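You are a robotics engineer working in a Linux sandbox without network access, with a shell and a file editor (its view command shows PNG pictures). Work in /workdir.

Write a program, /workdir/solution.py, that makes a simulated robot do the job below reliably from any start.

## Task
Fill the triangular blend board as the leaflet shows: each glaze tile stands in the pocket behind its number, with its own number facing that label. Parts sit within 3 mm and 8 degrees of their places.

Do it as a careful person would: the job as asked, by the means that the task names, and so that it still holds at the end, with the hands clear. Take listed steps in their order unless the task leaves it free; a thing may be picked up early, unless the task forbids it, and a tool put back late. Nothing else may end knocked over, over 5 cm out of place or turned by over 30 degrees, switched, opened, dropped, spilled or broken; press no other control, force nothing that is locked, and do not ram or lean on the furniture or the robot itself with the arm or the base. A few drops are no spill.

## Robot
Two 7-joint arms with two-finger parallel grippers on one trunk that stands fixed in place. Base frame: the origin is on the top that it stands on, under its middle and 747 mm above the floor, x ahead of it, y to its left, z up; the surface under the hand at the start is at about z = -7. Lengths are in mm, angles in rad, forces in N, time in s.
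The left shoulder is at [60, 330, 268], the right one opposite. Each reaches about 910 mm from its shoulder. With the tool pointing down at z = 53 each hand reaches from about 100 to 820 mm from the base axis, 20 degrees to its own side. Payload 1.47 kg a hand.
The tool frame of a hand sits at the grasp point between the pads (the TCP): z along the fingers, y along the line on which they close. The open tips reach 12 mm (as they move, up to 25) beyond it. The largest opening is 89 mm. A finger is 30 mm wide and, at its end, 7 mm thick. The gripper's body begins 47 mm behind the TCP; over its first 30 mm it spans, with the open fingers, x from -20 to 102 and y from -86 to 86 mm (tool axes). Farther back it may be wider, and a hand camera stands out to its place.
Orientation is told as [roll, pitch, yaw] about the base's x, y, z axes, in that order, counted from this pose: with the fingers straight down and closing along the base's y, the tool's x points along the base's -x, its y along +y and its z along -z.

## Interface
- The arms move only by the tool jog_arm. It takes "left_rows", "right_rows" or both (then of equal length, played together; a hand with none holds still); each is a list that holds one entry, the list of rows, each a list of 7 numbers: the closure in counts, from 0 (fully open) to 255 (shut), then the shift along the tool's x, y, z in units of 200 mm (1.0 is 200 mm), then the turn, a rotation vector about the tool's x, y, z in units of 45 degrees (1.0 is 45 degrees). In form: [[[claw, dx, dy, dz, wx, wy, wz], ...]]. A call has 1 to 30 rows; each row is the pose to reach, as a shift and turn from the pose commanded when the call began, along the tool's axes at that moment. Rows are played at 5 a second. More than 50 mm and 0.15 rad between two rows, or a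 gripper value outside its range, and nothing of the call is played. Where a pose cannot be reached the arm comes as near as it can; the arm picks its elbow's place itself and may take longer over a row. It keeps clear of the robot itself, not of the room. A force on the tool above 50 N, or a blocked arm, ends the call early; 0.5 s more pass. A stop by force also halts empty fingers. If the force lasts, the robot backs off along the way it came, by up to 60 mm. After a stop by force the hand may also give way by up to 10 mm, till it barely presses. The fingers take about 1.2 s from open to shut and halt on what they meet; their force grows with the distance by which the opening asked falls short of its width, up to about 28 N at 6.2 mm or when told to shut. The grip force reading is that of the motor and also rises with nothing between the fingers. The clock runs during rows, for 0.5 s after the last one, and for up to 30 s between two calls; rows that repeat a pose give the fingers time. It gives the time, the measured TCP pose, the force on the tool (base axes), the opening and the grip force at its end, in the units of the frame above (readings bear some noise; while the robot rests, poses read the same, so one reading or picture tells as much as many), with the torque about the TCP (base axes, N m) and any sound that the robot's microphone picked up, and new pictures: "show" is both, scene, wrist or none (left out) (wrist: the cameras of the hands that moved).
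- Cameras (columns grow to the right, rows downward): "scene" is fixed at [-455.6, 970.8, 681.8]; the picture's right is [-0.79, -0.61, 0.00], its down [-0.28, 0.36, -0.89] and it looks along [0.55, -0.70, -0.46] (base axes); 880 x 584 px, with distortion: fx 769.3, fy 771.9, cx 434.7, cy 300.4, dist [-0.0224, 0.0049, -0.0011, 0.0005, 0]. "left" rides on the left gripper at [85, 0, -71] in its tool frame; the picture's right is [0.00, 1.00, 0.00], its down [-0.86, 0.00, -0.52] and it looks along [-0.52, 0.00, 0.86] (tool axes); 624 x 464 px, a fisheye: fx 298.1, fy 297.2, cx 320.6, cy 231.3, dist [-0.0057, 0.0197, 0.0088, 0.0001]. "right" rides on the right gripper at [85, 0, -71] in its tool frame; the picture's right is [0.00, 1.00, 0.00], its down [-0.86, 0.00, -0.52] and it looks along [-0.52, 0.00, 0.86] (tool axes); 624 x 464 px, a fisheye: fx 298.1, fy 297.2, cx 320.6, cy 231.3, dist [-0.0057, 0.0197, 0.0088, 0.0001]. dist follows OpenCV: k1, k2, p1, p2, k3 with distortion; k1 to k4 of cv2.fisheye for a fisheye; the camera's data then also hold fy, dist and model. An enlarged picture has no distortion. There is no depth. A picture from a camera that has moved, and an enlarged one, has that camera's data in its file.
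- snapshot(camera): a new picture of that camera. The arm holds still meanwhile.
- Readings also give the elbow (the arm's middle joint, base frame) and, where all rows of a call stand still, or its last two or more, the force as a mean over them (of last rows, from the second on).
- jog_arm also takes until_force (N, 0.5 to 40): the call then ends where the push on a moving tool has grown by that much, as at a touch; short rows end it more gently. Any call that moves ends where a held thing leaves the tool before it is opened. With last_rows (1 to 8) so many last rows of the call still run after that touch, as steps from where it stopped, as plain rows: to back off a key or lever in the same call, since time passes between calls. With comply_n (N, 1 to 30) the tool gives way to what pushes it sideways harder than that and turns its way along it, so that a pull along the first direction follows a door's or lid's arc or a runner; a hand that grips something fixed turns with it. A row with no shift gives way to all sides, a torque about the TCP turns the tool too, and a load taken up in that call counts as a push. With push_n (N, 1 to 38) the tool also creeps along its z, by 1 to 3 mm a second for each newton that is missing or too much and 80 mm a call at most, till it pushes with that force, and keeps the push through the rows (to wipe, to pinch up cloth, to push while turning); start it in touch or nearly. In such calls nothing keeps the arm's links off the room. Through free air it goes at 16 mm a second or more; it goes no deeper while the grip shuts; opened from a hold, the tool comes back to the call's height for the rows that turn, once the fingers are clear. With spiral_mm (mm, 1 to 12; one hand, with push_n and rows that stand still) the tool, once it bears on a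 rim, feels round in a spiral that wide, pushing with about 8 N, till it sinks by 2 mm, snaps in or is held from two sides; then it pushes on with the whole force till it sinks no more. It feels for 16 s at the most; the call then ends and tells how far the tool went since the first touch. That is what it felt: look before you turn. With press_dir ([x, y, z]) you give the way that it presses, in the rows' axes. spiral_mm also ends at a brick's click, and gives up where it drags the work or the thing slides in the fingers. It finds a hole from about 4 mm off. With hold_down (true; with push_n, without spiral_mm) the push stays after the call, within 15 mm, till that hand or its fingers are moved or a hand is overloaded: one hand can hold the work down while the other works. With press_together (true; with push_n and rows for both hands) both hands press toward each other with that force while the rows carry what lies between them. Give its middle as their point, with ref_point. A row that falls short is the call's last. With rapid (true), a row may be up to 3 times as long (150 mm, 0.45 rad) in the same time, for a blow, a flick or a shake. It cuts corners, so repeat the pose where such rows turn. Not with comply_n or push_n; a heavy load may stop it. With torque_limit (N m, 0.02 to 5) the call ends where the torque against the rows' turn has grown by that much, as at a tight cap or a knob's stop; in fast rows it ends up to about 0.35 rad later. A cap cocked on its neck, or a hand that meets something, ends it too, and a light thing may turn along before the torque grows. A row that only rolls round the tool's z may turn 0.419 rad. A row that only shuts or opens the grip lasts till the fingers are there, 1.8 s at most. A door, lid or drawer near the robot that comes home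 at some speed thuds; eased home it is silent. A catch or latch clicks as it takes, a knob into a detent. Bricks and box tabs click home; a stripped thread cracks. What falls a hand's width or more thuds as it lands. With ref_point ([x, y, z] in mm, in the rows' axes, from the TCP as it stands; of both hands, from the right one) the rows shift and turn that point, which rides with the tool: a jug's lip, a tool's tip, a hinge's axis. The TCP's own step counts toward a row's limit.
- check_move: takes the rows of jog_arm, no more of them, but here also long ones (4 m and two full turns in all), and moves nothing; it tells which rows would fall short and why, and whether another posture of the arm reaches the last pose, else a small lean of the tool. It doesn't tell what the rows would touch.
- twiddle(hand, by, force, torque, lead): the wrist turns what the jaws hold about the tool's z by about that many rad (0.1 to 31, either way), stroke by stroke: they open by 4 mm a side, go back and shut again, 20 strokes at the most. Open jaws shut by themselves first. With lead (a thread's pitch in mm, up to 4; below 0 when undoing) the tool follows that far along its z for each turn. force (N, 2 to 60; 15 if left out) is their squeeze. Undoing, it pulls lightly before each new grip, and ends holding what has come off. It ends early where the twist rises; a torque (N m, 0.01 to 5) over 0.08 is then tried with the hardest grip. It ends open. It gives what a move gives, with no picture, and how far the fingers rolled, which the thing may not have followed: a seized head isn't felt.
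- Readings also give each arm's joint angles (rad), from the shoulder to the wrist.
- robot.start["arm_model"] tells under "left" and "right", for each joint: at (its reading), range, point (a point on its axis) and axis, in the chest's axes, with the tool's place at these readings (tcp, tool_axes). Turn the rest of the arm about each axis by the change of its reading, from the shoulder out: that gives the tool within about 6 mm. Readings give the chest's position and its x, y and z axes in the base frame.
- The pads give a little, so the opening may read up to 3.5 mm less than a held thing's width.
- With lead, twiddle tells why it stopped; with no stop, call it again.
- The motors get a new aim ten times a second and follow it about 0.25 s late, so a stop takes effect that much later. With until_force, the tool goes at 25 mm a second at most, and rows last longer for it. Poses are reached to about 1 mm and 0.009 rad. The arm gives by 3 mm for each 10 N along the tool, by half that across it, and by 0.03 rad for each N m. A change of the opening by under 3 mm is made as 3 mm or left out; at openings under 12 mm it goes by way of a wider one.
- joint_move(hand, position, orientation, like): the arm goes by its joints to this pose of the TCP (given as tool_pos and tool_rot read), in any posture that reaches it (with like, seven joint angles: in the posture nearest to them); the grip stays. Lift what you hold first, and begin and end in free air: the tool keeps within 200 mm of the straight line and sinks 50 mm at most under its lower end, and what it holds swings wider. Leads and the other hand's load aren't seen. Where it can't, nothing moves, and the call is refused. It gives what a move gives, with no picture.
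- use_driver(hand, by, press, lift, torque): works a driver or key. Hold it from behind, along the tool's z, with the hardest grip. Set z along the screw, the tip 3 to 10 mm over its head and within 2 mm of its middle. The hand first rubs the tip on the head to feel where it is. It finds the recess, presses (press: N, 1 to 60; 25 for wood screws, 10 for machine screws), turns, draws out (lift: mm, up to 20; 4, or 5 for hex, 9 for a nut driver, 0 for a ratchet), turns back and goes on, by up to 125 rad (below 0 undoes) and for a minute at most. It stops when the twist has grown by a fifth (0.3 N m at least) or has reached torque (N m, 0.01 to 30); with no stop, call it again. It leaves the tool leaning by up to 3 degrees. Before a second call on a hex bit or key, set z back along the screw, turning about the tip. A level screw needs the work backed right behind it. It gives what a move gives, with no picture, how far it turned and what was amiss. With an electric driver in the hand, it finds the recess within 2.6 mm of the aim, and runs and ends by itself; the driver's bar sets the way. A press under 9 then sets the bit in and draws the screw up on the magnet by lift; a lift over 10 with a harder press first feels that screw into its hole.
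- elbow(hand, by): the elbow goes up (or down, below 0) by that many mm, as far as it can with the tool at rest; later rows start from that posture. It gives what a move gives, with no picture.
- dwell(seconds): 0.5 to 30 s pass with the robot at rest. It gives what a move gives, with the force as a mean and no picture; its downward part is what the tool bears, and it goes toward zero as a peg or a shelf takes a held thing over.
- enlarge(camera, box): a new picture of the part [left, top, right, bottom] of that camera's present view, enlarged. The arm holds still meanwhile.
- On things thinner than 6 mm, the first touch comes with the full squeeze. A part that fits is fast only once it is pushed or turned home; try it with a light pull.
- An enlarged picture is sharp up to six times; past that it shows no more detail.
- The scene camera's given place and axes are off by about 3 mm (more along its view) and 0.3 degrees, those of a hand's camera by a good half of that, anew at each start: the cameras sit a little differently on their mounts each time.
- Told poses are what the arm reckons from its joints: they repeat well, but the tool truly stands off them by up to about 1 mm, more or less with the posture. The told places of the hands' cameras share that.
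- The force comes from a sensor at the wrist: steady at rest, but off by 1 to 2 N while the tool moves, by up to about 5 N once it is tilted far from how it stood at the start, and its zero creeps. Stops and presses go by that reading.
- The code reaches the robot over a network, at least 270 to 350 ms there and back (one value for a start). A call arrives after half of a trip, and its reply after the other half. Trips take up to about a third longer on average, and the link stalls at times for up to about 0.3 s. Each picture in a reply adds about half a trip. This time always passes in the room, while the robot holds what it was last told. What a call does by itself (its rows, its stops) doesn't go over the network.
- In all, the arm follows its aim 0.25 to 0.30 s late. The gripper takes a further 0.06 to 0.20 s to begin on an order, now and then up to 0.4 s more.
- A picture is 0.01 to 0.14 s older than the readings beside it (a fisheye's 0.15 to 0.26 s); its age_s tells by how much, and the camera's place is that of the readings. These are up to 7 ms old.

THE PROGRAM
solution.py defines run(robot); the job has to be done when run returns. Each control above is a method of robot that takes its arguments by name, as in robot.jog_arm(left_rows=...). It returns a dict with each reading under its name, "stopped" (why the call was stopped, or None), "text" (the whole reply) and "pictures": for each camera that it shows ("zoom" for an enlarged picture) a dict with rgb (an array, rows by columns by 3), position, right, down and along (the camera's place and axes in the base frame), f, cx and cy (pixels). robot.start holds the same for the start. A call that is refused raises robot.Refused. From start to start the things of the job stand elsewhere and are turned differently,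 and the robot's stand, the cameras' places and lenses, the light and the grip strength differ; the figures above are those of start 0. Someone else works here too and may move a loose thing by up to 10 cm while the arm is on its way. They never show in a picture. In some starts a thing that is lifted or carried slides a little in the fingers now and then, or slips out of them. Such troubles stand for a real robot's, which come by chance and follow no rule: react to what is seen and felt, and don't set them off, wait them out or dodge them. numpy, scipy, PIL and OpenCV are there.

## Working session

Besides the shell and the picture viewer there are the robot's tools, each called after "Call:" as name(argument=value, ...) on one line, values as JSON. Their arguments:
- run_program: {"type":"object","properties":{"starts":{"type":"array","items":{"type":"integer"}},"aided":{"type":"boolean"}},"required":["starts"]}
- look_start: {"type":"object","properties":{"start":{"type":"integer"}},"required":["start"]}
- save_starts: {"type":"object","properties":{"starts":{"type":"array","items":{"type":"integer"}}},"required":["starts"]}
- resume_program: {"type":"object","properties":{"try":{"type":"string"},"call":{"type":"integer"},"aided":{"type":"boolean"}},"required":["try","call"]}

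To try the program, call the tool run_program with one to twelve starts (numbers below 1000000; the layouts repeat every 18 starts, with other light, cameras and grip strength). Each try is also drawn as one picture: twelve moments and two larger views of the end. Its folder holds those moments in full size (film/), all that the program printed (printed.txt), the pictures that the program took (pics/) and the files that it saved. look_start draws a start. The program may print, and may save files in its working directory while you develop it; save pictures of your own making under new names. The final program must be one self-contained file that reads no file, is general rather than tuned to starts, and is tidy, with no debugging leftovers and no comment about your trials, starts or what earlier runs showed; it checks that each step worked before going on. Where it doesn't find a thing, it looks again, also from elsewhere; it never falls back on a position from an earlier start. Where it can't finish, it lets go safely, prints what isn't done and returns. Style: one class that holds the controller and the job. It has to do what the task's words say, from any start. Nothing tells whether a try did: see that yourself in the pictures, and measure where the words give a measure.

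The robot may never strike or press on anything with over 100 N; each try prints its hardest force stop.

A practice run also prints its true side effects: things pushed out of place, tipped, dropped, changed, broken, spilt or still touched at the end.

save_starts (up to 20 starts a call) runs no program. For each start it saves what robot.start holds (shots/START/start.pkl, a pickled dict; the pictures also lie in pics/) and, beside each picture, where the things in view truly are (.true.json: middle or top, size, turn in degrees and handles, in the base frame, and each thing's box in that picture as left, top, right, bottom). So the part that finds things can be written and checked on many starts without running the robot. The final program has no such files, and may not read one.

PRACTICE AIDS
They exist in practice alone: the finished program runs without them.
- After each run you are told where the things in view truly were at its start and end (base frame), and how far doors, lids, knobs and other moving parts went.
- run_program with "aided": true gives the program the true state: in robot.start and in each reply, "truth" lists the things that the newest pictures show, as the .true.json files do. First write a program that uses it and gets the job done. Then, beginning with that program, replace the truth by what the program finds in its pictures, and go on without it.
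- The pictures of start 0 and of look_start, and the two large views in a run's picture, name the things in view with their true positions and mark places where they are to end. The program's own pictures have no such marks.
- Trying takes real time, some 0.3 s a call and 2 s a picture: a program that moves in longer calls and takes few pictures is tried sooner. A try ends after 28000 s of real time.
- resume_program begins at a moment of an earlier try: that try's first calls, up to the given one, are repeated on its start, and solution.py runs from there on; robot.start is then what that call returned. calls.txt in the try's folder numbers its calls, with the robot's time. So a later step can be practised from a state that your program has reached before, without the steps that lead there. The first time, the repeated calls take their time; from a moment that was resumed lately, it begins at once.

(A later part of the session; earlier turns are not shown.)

```bash
cd /workdir && sed -n 330,700p solution.py
```

```text
        path = self.line(start, across[0])
        for pose, following in zip(across[1:], across[2:]):
            distance, angle = self.gap(path[-1], following)
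            if distance > 40 or angle > 0.13:
                path.append(pose)
        return path + [across[-1]] + self.line(across[-1], goal)

    def clear_route(self, hand, goal):
        """A route to the goal that passes the leaflet and that the arm can follow as it stands; or None."""
        spheres = self.hand_spheres(self.opening[hand])
        for height in self.safe_height() + np.array([0, 80, 180]):
            path = self.route(hand, self.tool(hand), self.readings[hand + "_joint angles"][6], goal, height)
            room = [(self.leaflet_distance(self.apply(pose, spheres[:, :3])) - spheres[:, 3]).min() for pose in path]
            if min(room) >= min(12, room[0] - 2, room[-1] - 2) and self.in_reach(hand, path):
                return path
        return None

    def travel(self, hand, goal):
        """Takes the hand over the tiles to the goal, if need be by a detour; False if it does not get there."""
        path = self.clear_route(hand, goal)
        for detour in (self.home_pose(hand), self.raised(goal, HIGH_UP - goal[2, 3])):
            if path is None:
                self.rise(hand, HIGH_UP)
                if self.tool(hand)[2, 3] > self.safe_height() + 40 and self.swing(hand, detour):
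                    path = self.clear_route(hand, goal)
        return path is not None and self.follow(hand, path) and self.gap(self.tool(hand), goal)[0] < 5

    def settle(self, hand, goal):
        """Goes to a goal nearby from a little aside, since the joints stick in very short moves."""
        return self.follow(hand, [self.pose(2.5, 2.5, 2) @ goal] * 2 + [goal], step=20)

    def rise(self, hand, height):
        """Lifts the hand straight up to the height, or as far as the arm lets it."""
        start = self.tool(hand)
        for share in (1, 0.6, 0.3):
            goal = self.raised(start, share * (height - start[2, 3]))
            if height - start[2, 3] < 3 or self.in_reach(hand, self.line(start, goal)):
                return height - start[2, 3] < 3 or self.follow(hand, [goal])
        return False

    def raise_elbow(self, hand):
        """Brings the arm back to the elbow-up posture that the plans assume."""
        if abs(self.readings[hand + "_joint angles"][2]) > 0.3:
            self.command(self.robot.elbow, hand=hand, by=200)

    def park(self, hand):
        self.rise(hand, self.safe_height())
        self.travel(hand, self.home_pose(hand))
        if not (self.swing(hand, self.parking_pose(hand)) or self.travel(hand, self.parking_pose(hand))):
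            raise RuntimeError(f"the {hand} arm cannot be moved out of the way")

    def use(self, hand):
        """Lets this hand work, with the other one parked."""
        if self.working != hand:
            if self.working:
                self.park(self.working)
            self.working = hand
            self.swing(hand, self.home_pose(hand))

    def safe_height(self):
        """The tool height at which a held tile passes over the tiles on the board."""
        return self.table + (BOARD_HEIGHT + 2 * TILE_HEIGHT) * self.scale + 8

    def swing(self, hand, goal):
        """Goes by the joints into the elbow-up posture at a goal high above the table."""
        angles, _ = self.postures(hand, [goal])
        orientation = Rotation.from_matrix((goal @ TOOL_DOWN)[:3, :3]).as_euler("xyz")
        return self.command(self.robot.joint_move, hand=hand, position=goal[:3, 3].tolist(),
                            orientation=orientation.tolist(), like=angles[0].tolist())

    def home_pose(self, hand):
        return self.survey_pose(hand, 0.0, 330, HIGH_UP)

    def survey_pose(self, hand, bearing, radius, height):
        arm = self.arms[hand]
        x, y = arm.shoulder[:2] + radius * np.array([np.cos(bearing), arm.side * np.sin(bearing)])
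        return self.pose(x, y, height, arm.side * (bearing + np.pi / 2), 0.3) @ TOOL_DOWN

    # ---------------------------------------------------------------- cameras

    @staticmethod
    def camera_pose(picture):
        pose = np.eye(4)
        pose[:3, :3] = Rotation.from_matrix(np.c_[picture["right"], picture["down"], picture["along"]]).as_matrix()
        pose[:3, 3] = picture["position"]
        return pose

    def as_view(self, hand, picture):
        """A picture of a hand camera with its told and its calibrated pose, and the state of that hand."""
        told = self.camera_pose(picture)
        return Record(hand=hand, told=told, pose=told @ self.mounts[hand], tool=self.tool(hand),
                      opening=self.readings[hand + "_gripper_width"], rgb=picture["rgb"], marked=None,
                      tones=cv2.GaussianBlur(16 * np.sqrt(picture["rgb"], dtype=np.float32), (0, 0), 0.7),
                      centre=np.array([picture["cx"], picture["cy"]]),
                      focal=np.array([picture["f"], picture.get("fy", picture["f"])]),
                      fisheye=picture["dist"] if picture.get("model") == "fisheye" else None)

    @staticmethod
    def altered(view, **changes):
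        return Record(**{**vars(view), **changes})

    def imagined_view(self, hand, tool):
        """The geometry of the wide view that the hand would have from a tool pose."""
        return self.altered(self.first_views[hand], pose=tool @ self.lenses[hand], tool=tool, opening=self.opening[hand])

    @staticmethod
    def project(view, points):
        local = (np.asarray(points, float) - view.pose[:3, 3]) @ view.pose[:3, :3]
        if view.fisheye is None:
            return view.centre + view.focal * local[..., :2] / np.maximum(local[..., 2:], 1.0)
        across = np.linalg.norm(local[..., :2], axis=-1, keepdims=True) + 1e-9
        angle = np.minimum(np.arctan2(across, local[..., 2:]), 1.5)
        bent = angle * np.polyval([*view.fisheye[::-1], 1], angle ** 2)
        return view.centre + view.focal * local[..., :2] * bent / across

    @staticmethod
    def sample(image, pixels):
        """Interpolated image values at pixels of any shape."""
        flat = np.asarray(pixels, np.float32).reshape(-1, 2)
        padded = np.resize(flat, (len(flat) // 1024 + 1, 1024, 2))
        values = cv2.remap(image, padded, None, cv2.INTER_LINEAR, borderMode=cv2.BORDER_REPLICATE)
        return values.reshape(-1, *image.shape[2:])[:len(flat)].reshape(*np.shape(pixels)[:-1], *image.shape[2:])

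    def wide_view(self, hand):
        return self.as_view(hand, self.robot.snapshot(camera=hand)["pictures"][hand])

    def close_view(self, hand, points):
        """An enlarged picture of the region that holds the points."""
        wide = self.imagined_view(hand, self.tool(hand))
        pixels, size = self.project(wide, points), np.array(wide.rgb.shape[1::-1])
        half = np.clip(np.ptp(pixels, axis=0).max() / 2, 52, size.min() / 2)
        middle = np.clip((pixels.min(axis=0) + pixels.max(axis=0)) / 2, half, size - half)
        box = np.r_[middle - half, middle + half].round().astype(int).tolist()
        return self.as_view(hand, self.robot.enlarge(camera=hand, box=box)["pictures"]["zoom"])

    def viewing_pose(self, hand, target, azimuth, elevation, distance, aside):
        """The tool pose whose camera sees the target from that direction, turned aside by an angle."""
        eye = target + distance * np.r_[np.cos(elevation) * np.array([np.cos(azimuth), np.sin(azimuth)]),
                                        np.sin(elevation)]
        ahead = np.arctan2(np.sin(elevation), np.cos(elevation) * np.cos(aside))
        pose = self.pose(yaw=azimuth + np.pi + aside, pitch=ahead - 1.15) @ TOOL_DOWN
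        pose[:3, 3] = eye - pose[:3, :3] @ self.lenses[hand][:3, 3]
        return pose

    def look_at(self, hand, points, angles, screens=()):
        """Takes the hand to the first of the viewing angles that it can take and that shows all the points."""
        poses = np.array([self.viewing_pose(hand, np.mean(points, axis=0), *each) for each in angles])
        tries = 0
        for group in np.array_split(poses, 1 + len(poses) // 40):
            robot, things = self.clearance(hand, group, self.opening[hand])
            for pose in group[(robot > 15) & (things > 25)]:
                if self.in_sight(self.imagined_view(hand, pose), points, screens, border=20).all():
                    self.use(hand)
                    if self.travel(hand, pose):
                        return True
                    tries += 1
                    if tries == 3:
                        return False
        return False

    # ---------------------------------------------------------------- fitting models to pictures

    @staticmethod
    def shifted(step):
        """The pose for a shift and a rotation vector, or the poses for rows of them."""
        pose = np.tile(np.eye(4), (*step.shape[:-1], 1, 1))
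        pose[..., :3, :3], pose[..., :3, 3] = Rotation.from_rotvec(step[..., 3:]).as_matrix(), step[..., :3]
        return pose

    @staticmethod
    def edge(start, end, count, light=0):
        """Samples (point, direction, light) along an edge; light is 1 where its left side is the whiter one."""
        way = np.subtract(end, start)
        points = start + np.linspace(0.12, 0.88, count)[:, None] * way
        return np.c_[points, np.tile(np.r_[way / np.linalg.norm(way), light], (count, 1))]

    def frame_edges(self, rectangle, z, count, light=0):
        left, near, right, far = rectangle
        corners = np.array([(left, near, z), (right, near, z), (right, far, z), (left, far, z)])
        return np.vstack([self.edge(a, b, count, light) for a, b in zip(corners, np.roll(corners, -1, axis=0))])

    @staticmethod
    def behind_box(eye, points, middle, half):
        """Whether the way from the eye to each point passes through an upright box."""
        way = points - eye
        way = np.where(np.abs(way) < 1e-9, 1e-9, way)
        low, high = (np.subtract(middle, half) - eye) / way, (np.add(middle, half) - eye) / way
        entry, leaving = np.minimum(low, high).max(axis=-1), np.maximum(low, high).min(axis=-1)
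        return (entry < leaving) & (entry < 1) & (leaving > 0)

    def in_sight(self, view, points, screens=(), border=4):
        """Whether points are in the picture, and neither behind the robot nor behind tiles at the given poses."""
        pixels = self.project(view, points)
        eye, local = view.pose[:3, 3], self.apply(np.linalg.inv(view.tool), points)
        seen = ((pixels > border) & (pixels < np.array(view.rgb.shape[1::-1]) - border)).all(axis=-1)
        seen &= (points - eye) @ view.pose[:3, 2] > 0.5 * np.linalg.norm(points - eye, axis=-1)
        lens, half = self.apply(np.linalg.inv(view.tool), eye), view.opening / 2
        reach = self.finger_reach(view.opening) + 1
        seen &= ~self.behind_box(lens, local, (0, 0, -100), (42, 90, 54))
        for side in (-1, 1):
            seen &= ~self.behind_box(lens, local, (0, side * (half + 7), reach - 35), (17, 8, 35))
            seen &= ~self.behind_box(lens, local, (0, side * (half + 24), reach - 62), (19, 24, 26))
        for middle, size in ROBOT_FEET:
            seen &= ~self.behind_box(eye, points, middle, size)
        for pose in screens:
            back = np.linalg.inv(pose)
            lens, local = self.apply(back, eye) / self.scale, self.apply(back, points) / self.scale
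            for middle, size, _ in TILE_PARTS:
                seen &= ~self.behind_box(lens, local, middle, np.add(size, 1.5))
        return seen

    def board_edges(self, view, pose, screens=(), rims=True):
        """The edges of the labels and the empty pockets' rims that the view shows."""
        label, rim = self.frame_edges(NUMBER_FIELD, LABEL_THICKNESS, 4, light=1), self.frame_edges(POCKET_RIM, 0, 5)
        edges = np.vstack([(np.vstack([label, rim]) if rims and number not in self.seated else label)
                           + np.r_[pocket, 0, 0, 0, 0] for number, pocket in enumerate(POCKETS, start=1)])
        edges[:, :3] *= self.scale
        screens = [*screens, *(self.pocket(number, pose) for number in self.seated)]
        return edges[self.in_sight(view, self.apply(pose, edges[:, :3]), screens)]

    @staticmethod
    def tile_ridges(spacing):
        """Samples along those edges of a tile that can be part of its outline."""
        rows = []
        for part, (middle, half, radius) in enumerate(TILE_PARTS):
            for axis, a, b in itertools.product(range(3), (-1, 1), (-1, 1)):
                along, corner = np.eye(3)[axis], np.roll([0, a, b], axis)
                if axis == 2 or part == 0 or (part == 2 and corner[2] > 0):
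                    count = int(np.ceil(2 * half[axis] / spacing))
                    for share in (2 * np.arange(count) + 1) / count - 1:
                        point = middle + (corner + 0.9 * share * along) * np.subtract(half, radius)
                        rows.append(np.r_[point, along, corner, radius, part])
        rows = np.array(rows)
        return Record(point=rows[:, :3], along=rows[:, 3:6], corner=rows[:, 6:9], radius=rows[:, 9:10], part=rows[:, 10])

    def tile_outlines(self, eyes, ridges):
        """For eyes in a tile's frame: points on its ridges, the way out of the outline, and which are on it."""
        eyes = eyes[:, None] / self.scale
        out = np.cross(ridges.along, ridges.point - eyes)
        out *= np.sign((out * ridges.corner).sum(axis=2, keepdims=True)) / np.linalg.norm(out, axis=2, keepdims=True)
        points = ridges.point + ridges.radius * out
        shown = (out * ridges.corner).min(axis=2) >= 0
        for part, (middle, half, _) in enumerate(TILE_PARTS):
            shown &= (ridges.part == part) | ~self.behind_box(eyes, points, middle, np.add(half, 0.3))
        return points * self.scale, out, shown

    def tile_edges(self, view, pose, screens=(), on_table=True):
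        """What the view shows of a tile's outline and glaze line; on the table, the outside is the whiter side."""
        eye = self.apply(np.linalg.inv(pose), view.pose[:3, 3])
        (points,), (out,), (shown,) = self.tile_outlines(eye[None], self.fine_ridges)
        along = np.cross(points - eye, out)
        edges = np.c_[points, along / np.linalg.norm(along, axis=1, keepdims=True), np.full(len(out), on_table)][shown]
        line, eye = self.frame_edges(*GLAZE_LINE, 6), eye / self.scale
        facing = np.cross(eye - line[:, :3], line[:, 3:6])[:, 2] > 0.25 * np.linalg.norm(eye)
        line = line[facing & ~self.behind_box(eye, line[:, :3], *TILE_PARTS[0][:2])]
        edges = np.vstack([edges, np.c_[line[:, :3] * self.scale, line[:, 3:]]])
        return edges[self.in_sight(view, self.apply(pose, edges[:, :3]), screens)]

    def likeness(self, views, poses):
        """For many tile poses: how sharply the pictures change across the outline that such a tile would have and,
        in views that have a glaze marked, how well its slab covers that."""
        total, weights, ridges = np.zeros(len(poses)), np.zeros(len(poses)), self.coarse_ridges
        on_board = self.board_distance(self.middle(poses)) < 10
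        for view in views:
            weight = self.trust(view, self.middle(poses))
            for chunk in np.array_split(np.flatnonzero(weight), 1 + len(poses) // 2000) if weight.any() else ():
                turns, places = poses[chunk, :3, :3], poses[chunk, :3, 3]
                points, out, shown = self.tile_outlines(np.einsum("nab,na->nb", turns, view.pose[:3, 3] - places), ridges)
                owner, ridge = np.nonzero(shown)
                sides = [self.project(view, places[owner] + np.einsum("nab,nb->na", turns[owner], side[shown]))
                         for side in (points - 2.2 * out, points + 2.2 * out)]
                inside, outside = self.sample(view.tones, sides)
                step = np.tanh(np.linalg.norm(outside - inside, axis=1) / 45)
                step *= np.where(on_board[chunk][owner] | (outside.min(axis=1) > inside.min(axis=1)), 1, 0.4)
                if view.marked is not None:
                    step += (ridges.part[ridge] == 2) * ((1.5, -0.9) @ self.sample(view.marked, sides))
                total[chunk] += weight[chunk] * np.bincount(owner, step, len(chunk)) / shown.sum(axis=1)
            weights += weight
        return total / np.maximum(weights, min(1.5, 0.4 * len(views)))

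    def trust(self, view, points):
        """How much a view counts for what is at the points."""
        distance = np.linalg.norm(points - view.pose[:3, 3], axis=-1)
        return self.in_sight(view, points, border=12) * np.clip((650 - distance) / 300, 0, 1)

    def edge_profiles(self, view, pose, edges, offsets):
        """The colour step across each edge at offsets (pixels), with the edges' pixels and normals."""
        pixels = self.project(view, self.apply(pose, edges[:, :3]))
        along = self.project(view, self.apply(pose, edges[:, :3] + 0.5 * edges[:, 3:6])) - pixels
        along /= np.linalg.norm(along, axis=1, keepdims=True) + 1e-9
        left = along[:, ::-1] * [1, -1]
        across = pixels[:, None] + offsets[:, None] * left[:, None]
        on_left, on_right = (sum(self.sample(view.tones, across + side * left[:, None] + slide * along[:, None])
                                 for slide in (-1.5, 0, 1.5)) / 3 for side in (1, -1))
        fitting = (edges[:, 6:] == 0) | (on_left.min(axis=2) > on_right.min(axis=2))
        return np.linalg.norm(on_left - on_right, axis=2) * fitting, pixels, left

    def fit(self, views, edges_of, pose, spread, reaches=(4, 3, 2, 1.2, 0.8, 0.6), prior=None):
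        """Moves a model onto the edges in the pictures, searching as far (mm) as the reaches say. Spread tells how
        far it may be off the prior, along and about its axes. Gives the pose and the share of edges that match."""
        prior, support = pose if prior is None else prior, 0.0
        for reach in reaches:
            slopes, misfits, sharp, total = [], [], 0, 0
            for view in views:
                edges = edges_of(view, pose)
                if len(edges) < 4:
                    continue
                points = self.apply(pose, edges[:, :3])
                size = np.linalg.norm(points - view.pose[:3, 3], axis=1) / view.focal[0]
                window = max(2.0, reach / size.mean())
                offsets = np.linspace(-window, window, 2 * int(np.clip(window, 4, 24)) + 1)
                steps, pixels, left = self.edge_profiles(view, pose, edges, offsets)
                peaks = (steps[:, 1:-1] > steps[:, :-2]) & (steps[:, 1:-1] >= steps[:, 2:]) & (steps[:, 1:-1] > 5)
                best = (peaks * steps[:, 1:-1] * np.exp(-(offsets[1:-1] / window) ** 2)).argmax(axis=1)
                before, peak, after = (steps[np.arange(len(best)), best + k] for k in range(3))
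                found = peaks.any(axis=1)
                bend = np.where(found, 2 * peak - before - after, 1.0)
                misfit = (offsets[best + 1] + (offsets[1] - offsets[0]) * (after - before) / (2 * bend)) * size
                nudges = np.diag([1e-2] * 3 + [1e-4] * 3)
                moved = [self.project(view, self.apply(pose @ self.shifted(n), edges[:, :3])) - pixels for n in nudges]
                slope = np.einsum("knc,nc->nk", moved, left) * size[:, None] / np.diag(nudges)
                noise = np.maximum(0.25 * reach, 0.5 * size)[found]
                slopes.append(slope[found] / noise[:, None])
                misfits.append(misfit[found] / noise)
                sharp, total = sharp + (np.abs(misfit) < 0.35 + 0.7 * size)[found].sum(), total + len(edges)
            if total < 12:
                return pose, 0.0
            slope, misfit, support = np.vstack(slopes), np.concatenate(misfits), sharp / total
            off = np.linalg.inv(pose) @ prior
            pull, stiffness = np.r_[off[:3, 3], Rotation.from_matrix(off[:3, :3]).as_rotvec()], np.power(spread, -2.0)
            step = np.zeros(6)
            for softness in (9, 3, 1, 1):
                weighted = slope.T / (1 + (misfit - slope @ step) ** 2 / softness) / 3
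                step = np.linalg.solve(weighted @ slope + np.diag(stiffness), weighted @ misfit + stiffness * pull)
            pose = pose @ self.shifted(step)
        return pose, support

    # ---------------------------------------------------------------- finding the board

    def label_points(self, field, spots):
        """Points given as shares of a field's width and depth, on each of the board's labels."""
        low, high = np.array(field[:2]), np.array(field[2:])
        spots = np.c_[low + np.array(spots) * (high - low), np.full(len(spots), LABEL_THICKNESS)]
        return (POCKETS[:, None] + spots) * self.scale

    def spot_board(self, view):
        """Searches a picture for the lattice of white labels; gives the board's pose as this view has it, or None."""
        cell, height = 2.0, self.table + BOARD_HEIGHT
        x, y = np.meshgrid(np.arange(0, 760, cell), np.arange(-700, 700, cell))
        ground = np.dstack([x, y, np.full_like(x, height)])
        white = np.log(self.sample(view.tones, self.project(view, ground))[..., 2] + 20)
        white = cv2.morphologyEx(white, cv2.MORPH_CLOSE, np.ones((3, 3)))
        lift = cv2.morphologyEx(white, cv2.MORPH_TOPHAT, cv2.getStructuringElement(cv2.MORPH_ELLIPSE, (13, 13)))
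        lift = cv2.GaussianBlur(np.minimum(lift, 0.4) * self.in_sight(view, ground), (0, 0), 2)
        blobs = ground[(lift == ndimage.maximum_filter(lift, 11)) & (lift > 0.15)][:, :2]
        labels = self.label_points(NUMBER_FIELD, [(0.5, 0.5)])[:, 0]
        best = (1.3, None)
        for yaw, size in itertools.product(np.arange(-0.8, 0.8, 0.025) - np.pi / 2, np.arange(0.88, 1.13, 0.04)):
            lattice = size * self.apply(self.pose(yaw=yaw), labels)[:, :2]
            origins = (blobs[:, None] - lattice[[4, 7, 8]]).reshape(-1, 2)
            if len(origins):
                scores = self.sample(lift, (origins[:, None] + lattice - ground[0, 0, :2]) / cell).sum(axis=1)
                if scores.max() > best[0]:
                    eye = view.pose[:3, 3]
                    best = scores.max(), self.pose(*eye + (np.r_[origins[scores.argmax()], height] - eye) / size, yaw)
        return None if best[1] is None else self.sight_board(view, best[1])

    def sight_board(self, view, pose, spread=(20, 20, 20, 0.005, 0.005, 0.05), screens=(), least=30):
        """The board's pose as this view has it, from a pose within some millimetres; None if it is not there."""
        stroke = 2 * int(1.5 * view.focal[0] / (view.pose[2, 3] - pose[2, 3])) + 1
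        blank = self.altered(view, tones=cv2.morphologyEx(view.tones, cv2.MORPH_CLOSE, np.ones((stroke, stroke))))
```

```bash
cd /workdir && sed -n 700,1060p solution.py
```

```text
        blank = self.altered(view, tones=cv2.morphologyEx(view.tones, cv2.MORPH_CLOSE, np.ones((stroke, stroke))))
        rough, _ = self.fit([blank], partial(self.board_edges, screens=screens, rims=False), pose, spread, (7, 6, 4, 2, 1))
        pose, support = self.fit([view], partial(self.board_edges, screens=screens), rough, spread, (1, 0.6), pose)
        return pose if support > 0.78 and len(self.board_edges(view, pose, screens, rims=False)) > least else None

    @staticmethod
    def agreeing(sightings):
        """The largest group of sightings (view, pose or None) that have the board in one place, whatever its size."""
        sightings = [(view, pose) for view, pose in sightings if pose is not None]
        if not sightings:
            return []
        eyes, places = np.transpose([(view.pose[:3, 3], pose[:3, 3]) for view, pose in sightings], (1, 0, 2))
        places = eyes + np.arange(0.85, 1.18, 0.005)[:, None, None] * (places - eyes)
        gaps = np.linalg.norm(places[:, None] - places[:, :, None], axis=-1).reshape(-1, len(sightings))
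        return list(itertools.compress(sightings, gaps[np.minimum(gaps, 15).sum(axis=1).argmin()] < 15))

    def calibrate(self, sightings):
        """Finds the board's pose and scale, and how each camera really sits, from pairs of view and seen pose."""
        labels = self.label_points(NUMBER_FIELD, [(0.5, 0.5)])[:, 0]
        seen = []
        for view, pose in sightings:
            shown = self.in_sight(view, self.apply(pose, labels))
            rays = self.apply(np.linalg.inv(view.pose) @ pose, labels[shown])
            seen.append((view, labels[shown] / self.scale, rays / np.linalg.norm(rays, axis=1, keepdims=True)))
        doubt = np.tile([1.3] * 3 + [0.0025] * 3, 2)
        sway = np.array([0.4] * 3 + [0.0008] * 3)

        def mounts(values):
            return {hand: self.shifted(step) for hand, step in zip(HANDS, (values[5:17] * doubt).reshape(2, 6))}

        def misfits(values):
            board, mount = self.pose(*values[:4]), mounts(values)
            for (view, points, rays), step in zip(seen, values[17:].reshape(-1, 6)):
                camera = view.told @ mount[view.hand] @ self.shifted(step * sway)
                local = self.apply(np.linalg.inv(camera) @ board, points * values[4])
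                yield np.r_[np.cross(local, rays).ravel() / 0.3, step]

        guess = np.median([pose for _, pose in sightings], axis=0)
        values = np.r_[guess[:3, 3], self.yaw_of(guess), self.scale, np.zeros(12 + 6 * len(seen))]
        values = least_squares(lambda values: np.concatenate([values[5:17], *misfits(values)]), values,
                               loss="soft_l1", f_scale=2, x_scale="jac", max_nfev=25).x
        self.board, self.scale, self.mounts = self.pose(*values[:4]), values[4], mounts(values)
        self.table = values[2] - BOARD_HEIGHT * self.scale

    def find_leaflet(self, views):
        """Sweeps a leaning sheet backward from the board's tip until the views agree on what is printed on it.
        Where they do not, all the room behind the board counts as taken."""
        prints = [cv2.GaussianBlur(view.tones[..., 1], (0, 0), 2) - cv2.GaussianBlur(view.tones[..., 1], (0, 0), 8)
                  for view in views]
        across, up = np.meshgrid(np.arange(-420, 421, 6.0), np.arange(20, 170, 6.0))
        sheet = np.dstack([across, 0 * up, up])
        tip = self.board @ self.pose(0, BOARD_OUTLINE[:, 1].max() * self.scale, -BOARD_HEIGHT * self.scale)
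        middle = self.apply(tip @ self.pose(y=40, roll=-LEAFLET_LEAN), sheet)
        shown = [(view, np.clip(marks, -10, 10), self.in_sight(view, middle, border=25))
                 for view, marks in zip(views, prints)]
        shown = [each for each in shown if each[2].mean() > 0.1]
        best, agreement = None, np.zeros(1)
        for back, yaw in itertools.product(range(0, 130, 5), np.arange(-0.14, 0.15, 0.035)) if len(shown) > 1 else ():
            pose = tip @ self.pose(y=back, yaw=yaw, roll=-LEAFLET_LEAN)
            points = self.apply(pose, sheet)
            marks = np.array([self.sample(image, self.project(view, points)) * seen for view, image, seen in shown])
            columns = (marks.sum(axis=0) ** 2 - (marks ** 2).sum(axis=0)).mean(axis=0)
            if columns.mean() > agreement.mean():
                best, agreement = pose, columns
        if agreement.mean() < 5:
            return Record(pose=tip @ self.pose(y=15, roll=-LEAFLET_LEAN), left=-420, right=420)
        printed = across[0, ndimage.uniform_filter1d(agreement, 5) > 0.25 * agreement.mean()]
        return Record(pose=best, left=printed.min() - 35, right=printed.max() + 35)

    # ---------------------------------------------------------------- numbers and colours

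    def patch(self, view, pose, half_width, half_height):
        """What the view shows of a rectangle in a pose's x-y plane, as seen from straight above."""
        x, y = np.meshgrid(np.arange(-half_width, half_width, 0.25), np.arange(half_height, -half_height, -0.25))
        points = self.apply(pose, self.scale * np.dstack([x, y, 0 * x]))
        return self.sample(view.rgb, self.project(view, points)).astype(np.float32)

    def learn_labels(self, sightings):
        """Takes each number's shape and colour from the board's label, in the view that shows it best."""
        fields = self.label_points(NUMBER_FIELD, [(0.5, 0.5), (-0.28, 0.5), (-0.6, 0), (1, 0), (1, 1), (-0.6, 1)])

        def area(view, corners):
            return self.in_sight(view, corners).all() * cv2.contourArea(np.float32(self.project(view, corners)))

        for number, points in enumerate(fields, start=1):
            view, pose = max(sightings, key=lambda each: area(each[0], self.apply(each[1], points[2:])))
            digits = self.patch(view, pose @ self.pose(*points[0]), 9.5, 5.9)
            white = np.percentile(digits, 80, axis=(0, 1))
            digits = np.pad(np.minimum(digits / white, 1).mean(axis=2), 12, constant_values=1)
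            self.figures[number] = [cv2.getRectSubPix(cv2.resize(digits, None, fx=size, fy=size), (64, 46),
                                                      (np.array(digits.shape[::-1]) * size - 1) / 2)
                                    for size in (0.88, 0.94, 1.0, 1.06)]
            self.glazes[number] = np.median(self.patch(view, pose @ self.pose(*points[1]), 4, 4), axis=(0, 1)) / white

    def read_face(self, view, pose):
        """Reads the tile's face that is turned to the camera. Gives the pose that has this face as its front, and
        the number on it, or None if it shows none clearly."""
        eye = self.apply(np.linalg.inv(pose), view.pose[:3, 3]) - self.scale * TILE_NUMBER
        pose = pose @ self.pose(yaw=np.pi) if eye[1] > 0 else pose
        label = pose @ self.pose(*self.scale * TILE_NUMBER, roll=np.pi / 2)
        corners = self.apply(label, [(-8, -6, 0), (8, -6, 0), (8, 6, 0), (-8, 6, 0)])
        if abs(eye[1]) < 0.2 * np.linalg.norm(eye) or not self.in_sight(view, corners).all():
            return pose, None
        face = self.patch(view, label, 9.5, 9.5).mean(axis=2)
        scores = sorted((max(cv2.matchTemplate(face, figure, cv2.TM_CCOEFF_NORMED).max() for figure in figures), number)
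                        for number, figures in self.figures.items())
        return pose, scores[-1][1] if scores[-1][0] > max(0.75, scores[-2][0] + 0.04) else None

    @staticmethod
    def palest(colours):
        """The colour of the table among those in a picture; glazes are measured against it."""
        whiteness = colours.min(axis=-1)
        return np.median(colours[whiteness >= np.percentile(whiteness, 70)], axis=0) + 1

    def glaze_of(self, views, pose):
        """The colour of a tile's glaze."""
        slab, colours = self.apply(pose, self.scale * SLAB_POINTS), []
        around = pose[:3, 3] + np.mgrid[-100:101:10, -100:101:10, 0:1].reshape(3, -1).T
        for view in (view for view in views if self.trust(view, slab).min() > 0.15):
            table = self.palest(self.sample(view.rgb, self.project(view, around)))
            colours += sorted(self.sample(view.rgb, self.project(view, slab)) / table, key=np.min)[:8]
        return np.median(colours, axis=0) if colours else np.ones(3)

    @staticmethod
    def colour_gap(colours, glaze):
        """How unlike a glaze the colours are; hue counts most, since gloss and shade change the rest."""
        axes = np.array([(1, -1, 0), (0.5, 0.5, -1), (0.33, 0.33, 0.33)]).T
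        seen, wanted = np.log(colours + 0.1) @ axes, np.log(glaze + 0.1) @ axes
        strength = np.clip(seen[..., :2] @ wanted[:2] / (wanted[:2] @ wanted[:2] + 1e-6), 0.7, 1.3)
        hue = np.linalg.norm(seen[..., :2] - np.multiply.outer(strength, wanted[:2]), axis=-1)
        return np.hypot(hue / 0.06, (seen[..., 2] - wanted[2]) / 0.17)

    # ---------------------------------------------------------------- finding the tiles

    def stand_out(self, views, shapes):
        """For shapes, each a set of points: how far each point looks darker than the table around it."""
        total, weights = np.zeros(shapes.shape[:-1]), np.zeros(len(shapes))
        for view in views:
            weight = self.trust(view, shapes.mean(axis=1))
            if weight.any():
                detail = view.focal[0] / (view.pose[2, 3] - self.table)
                shrink = min(1.0, 1 / detail)
                low = cv2.resize(view.tones.min(axis=2), None, fx=shrink, fy=shrink, interpolation=cv2.INTER_AREA)
                setting = ndimage.grey_closing(low, int(36 * detail * shrink) * 2 + 1)
                low = ndimage.grey_opening(low, int(5 * detail * shrink) * 2 + 3)
                mask = cv2.GaussianBlur(np.clip((0.92 - low / (setting + 1)) / 0.14, 0, 1), (0, 0), 1.5)
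                pixels = (self.project(view, shapes[weight > 0]) + 0.5) * shrink - 0.5
                total[weight > 0] += weight[weight > 0, None] * self.sample(mask, pixels)
                weights += weight
        return total / np.maximum(weights, 0.3)[:, None]

    def board_distance(self, points):
        """How far points are outside the board's outline, seen from above."""
        local = self.apply(np.linalg.inv(self.board), points)[..., None, :2] - BOARD_OUTLINE * self.scale
        sides = np.roll(BOARD_OUTLINE, -1, axis=0) - BOARD_OUTLINE
        return (local * sides[:, ::-1] * [1, -1] / np.linalg.norm(sides, axis=1, keepdims=True)).sum(-1).max(-1)

    def leaflet_distance(self, points):
        if self.leaflet is None:
            return np.full(points.shape[:-1], 1000.0)
        local = self.apply(np.linalg.inv(self.leaflet.pose), points)
        beyond = np.maximum(self.leaflet.left - local[..., 0], local[..., 0] - self.leaflet.right)
        return np.maximum(np.maximum(beyond, -local[..., 1]), points[..., 2] - 320)

    def fit_tile(self, views, pose, spread, reaches=(4, 3, 2, 1, 0.6), screens=()):
        """Fits a tile to the views that show its place best; gives its pose and the share of edges that match."""
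        trust = [self.trust(view, self.middle(pose)[None])[0] for view in views]
        views = [views[index] for index in np.argsort(trust)[-5:] if trust[index] > 0]
        screens = [other for other in screens if 15 < self.tile_spacing(pose, other) < 130]
        edges_of = partial(self.tile_edges, screens=screens, on_table=self.board_distance(self.middle(pose)) > 20)
        pose, support = self.fit(views, edges_of, pose, spread, reaches)
        if len(views) > 1 and 0.35 < support < 0.8:
            seen = [self.fit([view], edges_of, pose, VIEW_SLACK, (2.5, 1.5, 0.8))[0] for view in views]
            views = [self.altered(view, pose=pose @ np.linalg.inv(each) @ view.pose) for view, each in zip(views, seen)]
            support = self.fit(views, edges_of, pose, spread, (0.6,))[1]
        return pose, support

    def best_fits(self, views, poses, spread, limit, screens=()):
        """Fits tiles from the most promising of many poses; gives (pose, support) of distinct tiles, clearest first."""
        scores, tries, found = self.likeness(views, poses), np.zeros(len(poses)), []
        while len(found) < limit and scores.max(initial=0) > 0.2:
            best = scores.argmax()
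            found.append(self.fit_tile(views, poses[best], spread, screens=screens))
            distance = self.tile_spacing(poses, poses[best])
            tries[distance < 24] += 6 if found[-1][1] > 0.8 else 2 if found[-1][1] < 0.3 else 1
            alike = np.abs((poses[:, :3, :3] * poses[best, :3, :3]).sum(axis=1)).min(axis=1) > 0.9
            scores[(alike & (poses[:, :3, 2] @ poses[best, :3, 2] > 0) & (distance < 6)) | (tries >= 6)] = 0
        tiles = []
        for pose, support in sorted(found, key=lambda each: -each[1]):
            if support > 0.6 and all(self.tile_spacing(pose, other) > 28 for other, _ in tiles):
                tiles.append((pose, support))
        return tiles

    @staticmethod
    def middle(poses):
        return poses[..., :3, 3] + 30 * poses[..., :3, 2]

    def tile_spacing(self, a, b):
        return np.linalg.norm(self.middle(a) - self.middle(b), axis=-1)

    def standing_tiles(self, views, middle, half_size):
        """The tiles that stand on the table within a rectangle."""
        x, y = np.meshgrid(*(np.arange(m - h, m + h, 4.0) for m, h in zip(middle, half_size)))
        spots = np.dstack([x, y, np.full_like(x, self.table)]).reshape(-1, 3)
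        spots = spots[(self.board_distance(spots) > 8) & self.in_work_area(spots)]
        axis = self.scale * np.array([(0, 0, 4), (0, 0, 20), (0, 0, 36), (0, 0, 52)])
        spots = spots[self.stand_out(views, spots[:, None] + axis).min(axis=1) > 0.55]
        poses = np.tile([self.pose(yaw=yaw) for yaw in np.arange(12) * np.pi / 12], (len(spots), 1, 1, 1))
        poses[:, :, :3, 3] = spots[:, None]
        return self.best_fits(views, poses.reshape(-1, 4, 4), STANDING, 6 + np.prod(half_size) / 2000)

    def in_work_area(self, points):
        robot = np.min([np.linalg.norm((points - middle)[..., :2], axis=-1) for middle, _ in ROBOT_FEET], axis=0)
        return (self.leaflet_distance(points) > 0) & (robot > 72)

    def mark_glaze(self, view, glaze):
        """The view with two maps: where it shows no known tile, and where it shows this glaze besides."""
        free = np.ones(view.rgb.shape[:2], np.float32)
        for pose in self.tile_poses():
            if self.in_sight(view, self.middle(pose)[None], border=-60)[0]:
                corners = self.project(view, self.apply(pose, self.scale * TILE_CORNERS[8:]))
                cv2.fillConvexPoly(free, cv2.convexHull(corners.round().astype(np.int32)), 0)
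        gap = self.colour_gap(view.rgb / self.palest(view.rgb[::8, ::8]), glaze)
        return self.altered(view, free=free, marked=np.float32(1 / (1 + (gap / 4) ** 2)))

    def glaze_match(self, views, points):
        """How well the views agree that the marked glaze is at the points, from 0 to 1."""
        total, weights = np.zeros((2, *points.shape[:-1]))
        for view in views:
            pixels = self.project(view, points)
            weight = self.trust(view, points) * self.sample(view.free, pixels)
            total, weights = total + weight * self.sample(view.marked, pixels), weights + weight
        return total / np.maximum(weights, 2)

    def glaze_spots(self, views, middle, half_size, spacing):
        """Points over a rectangle, away from the known tiles, that have the marked glaze; the likeliest first."""
        steps = [np.arange(m - h, m + h, 5.0) for m, h in zip([*middle, self.table + 44], [*half_size, 40])]
        grid, spots = np.stack(np.meshgrid(*steps), axis=-1), []
        match = (self.glaze_match(views, grid) * self.in_work_area(grid)) ** 2
        match[match > 0.02] *= self.distance_to_things(grid[match > 0.02]) > 2
        match = ndimage.white_tophat(ndimage.gaussian_filter(match, (1.5, 1.5, 1), mode="nearest"), (13, 13, 1))
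        while len(spots) < 30 and match.max() > 0.02:
            spots.append(grid.reshape(-1, 3)[match.argmax()])
            match[np.abs(grid - spots[-1])[..., :2].max(axis=-1) < spacing] = 0
        return spots

    def lowest_point(self, poses):
        return poses[..., 2, 3] + self.scale * (poses[..., 2, :3] @ TILE_CORNERS.T).min(axis=-1)

    def likeliest_poses(self, views, poses, level):
        """The best of many tile poses, each bettered by ever smaller random steps; level ones, or in any way."""
        def rated(poses):
            return self.likeness(views, poses) - (self.distance_to_things(self.middle(poses)) < 2)

        random, scores = np.random.default_rng(0), rated(poses)
        spread = (2.5, 2.5, 0, 0, 0, 0.12) if level else (2.5, 2.5, 2.5, 0.12, 0.12, 0.12)
        for count, size in ((120, 1), (100, 1), (80, 0.8), (60, 0.6), (50, 0.4), (40, 0.25))[2 * level:]:
            steps = self.shifted(np.vstack([np.zeros(6), size * random.normal(size=(30, 6)) * spread]))
            poses = poses[np.argsort(-scores)[:count], None]
            pivots = np.tile(np.eye(4), (len(poses), 1, 1, 1))
            pivots[..., :3, 3] = self.middle(poses)
            trials = pivots @ steps @ np.linalg.inv(pivots) @ poses
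            scores = rated(trials.reshape(-1, 4, 4)).reshape(len(trials), -1)
            poses, scores = trials[np.arange(len(trials)), scores.argmax(axis=1)], scores.max(axis=1)
        return poses

    def poses_at(self, spot, attitudes):
        """Poses on the table or the board that have a tile's slab near the spot, for pairs of tilt and spin."""
        turns = [self.pose(yaw=yaw, pitch=tilt) @ self.pose(yaw=spin, z=-40 * self.scale) for tilt, spin in attitudes
                 for yaw in np.linspace(0, 2 * np.pi, int(20 * np.sin(tilt)) + 1, endpoint=False)]
        shifts, outside = np.array(list(itertools.product(range(-12, 13, 4), repeat=2))), self.board_distance(spot)
        floors = [self.table] * int(outside > -20) + [self.board[2, 3] - 1] * int(outside < 20)
        poses = np.tile(turns, (len(floors), len(shifts), 1, 1, 1))
        poses[..., :2, 3] += (spot[:2] + shifts)[:, None]
        poses[..., 2, 3] += np.reshape(floors, (-1, 1, 1)) - self.lowest_point(poses)
        return poses.reshape(-1, 4, 4)

    def could_rest(self, pose):
        """Whether a tile at this pose would touch something without reaching into it, and has not proved a mirage."""
        body, corners = (self.apply(pose, self.scale * points) for points in (SLAB_POINTS, TILE_CORNERS))
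        return (self.distance_to_things(np.vstack([body, body - 16 * pose[:3, 2]])).min() > 1
                and -9 < self.distance_to_things(corners).min() < 5
                and all(self.tile_spacing(pose, mirage) > 5 for mirage in self.mirages))

    def stray_tile(self, views, glaze, middle, half_size):
        """The pose of a tile with this glaze that stands, lies or leans in any way within a rectangle; or None."""
        views, spins, found = [self.mark_glaze(view, glaze) for view in views], np.arange(6) * np.pi / 6, []
        resting = [*itertools.product((0, np.pi), spins), (np.pi / 2, 0), (ON_FACE, np.pi / 2)]
        leaning = list(itertools.product(np.arange(0.3, 2.3, 0.325), spins))
        spots = self.glaze_spots(views, middle, half_size, 18)
        for first, last, attitudes in ((0, 2, resting), (0, 1, leaning), (2, 8, resting), (1, 3, leaning),
                                       (8, 18, resting), (18, 30, resting), (3, 6, leaning), (6, 10, leaning)):
            if first < len(spots) and not (first and any(merit > 0.92 for merit, _ in found)):
                poses = np.vstack([self.poses_at(spot, attitudes) for spot in spots[first:last]])
                poses = self.likeliest_poses(views, poses, attitudes is resting)
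                for pose, support in self.best_fits(views, poses, ANY_WAY, 6, self.tile_poses()):
                    match = self.glaze_match(views, self.apply(pose, self.scale * SLAB_POINTS)).mean()
                    found += [(support + 0.25 * match, pose)] if self.could_rest(pose) else []
        return max([(0.74, None), *found], key=lambda each: each[0])[1]

    # ---------------------------------------------------------------- planning

    def pocket(self, number, board=None):
        """The pose of a tile that stands in its pocket."""
        x, y, _ = self.scale * POCKETS[number - 1]
        return (self.board if board is None else board) @ self.pose(x, y, -self.scale * POCKET_DEPTH)

    def tile_poses(self, ignore=None):
        loose = [tile.pose for tile in self.loose if tile is not ignore and not tile.lost]
        return loose + [self.pocket(number) for number in self.seated]

    def tile_distance(self, pose, points):
        local = self.apply(np.linalg.inv(pose), points) / self.scale
        return self.scale * np.minimum(*(np.linalg.norm(np.maximum(np.abs(local - middle) - half, 0), axis=-1)
                                         for middle, half in (((0, 0, 4), (16, 12, 4)), ((0, 0, 30), (16, 6.5, 30)))))

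    def distance_to_things(self, points, ignore=None):
        """How far points are from the table, the board, the leaflet and the tiles."""
        over_board = np.maximum(self.board_distance(points), points[..., 2] - self.board[2, 3])
        distance = np.minimum(np.minimum(points[..., 2] - self.table, over_board), self.leaflet_distance(points))
        low = points[..., 2] < self.table + 220
        for pose in self.tile_poses(ignore):
            distance[low] = np.minimum(distance[low], self.tile_distance(pose, points[low]))
        return distance

    def stands_on_table(self, pose):
        return pose[2, 2] > 0.99 and abs(pose[2, 3] - self.table) < 4

    def grips(self, pose, kind):
        """Grips of one kind on a tile at this pose, leaning in many ways; each has the tile's pose in the tool frame."""
        axis, height, short, width, room = kind
        target, width, found = self.apply(pose, (0, 0, height * self.scale)), width * self.scale, []
        floor = self.board[2, 3] if self.board_distance(target) < 10 else self.table
        for sign, lean in itertools.product((1, -1), 0.15 * np.arange(-7, 8)) if abs(pose[2, axis]) < 0.72 else ():
            closing = sign * pose[:3, axis]
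            tool = self.pose(yaw=np.arctan2(-closing[0], closing[1]), roll=np.arcsin(closing[2]))
            tool = tool @ self.pose(pitch=lean) @ TOOL_DOWN
            tool[:3, 3] = target - short * tool[:3, 2]
            tips = [(x, side * (width + room + 14) / 2, self.finger_reach(width)) for x in (-15, 15) for side in (-1, 1)]
            too_low = floor + 3 - self.apply(tool, tips)[:, 2].min()
            tool = self.drawn_back(tool, max(0.0, too_low) / np.hypot(*closing[:2]))
            found.append(Record(held=np.linalg.inv(tool) @ pose, width=width, opening=width + room, lean=lean,
                                cost=25 * abs(lean) + sign + 4 * min(GRIPS.index(kind), 3)))
        return found

    @staticmethod
    def drawn_back(tools, by):
        """Tool poses, moved up as steeply as they can be without a finger sweeping through what is between them."""
        way, moved = (0, 0, 1) - tools[..., 2, 1, None] * tools[..., :3, 1], tools.copy()
        moved[..., :3, 3] += by * way / np.linalg.norm(way, axis=-1, keepdims=True)
        return moved

    def margins(self, hand, poses, opening, ignore):
        """For tool poses and the way up from them: how much room is to spare toward the robot and the things."""
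        poses = np.asarray(poses)
        above = poses.copy()
        above[:, 2, 3] = self.safe_height()
        robot, things = self.clearance(hand, np.vstack([poses, self.drawn_back(poses, 35), above]), opening, ignore)
        return np.c_[robot - 4, 2 * (things - 3)].reshape(3, -1, 2).min(axis=0)

    def stretch(self, hand, pose):
```

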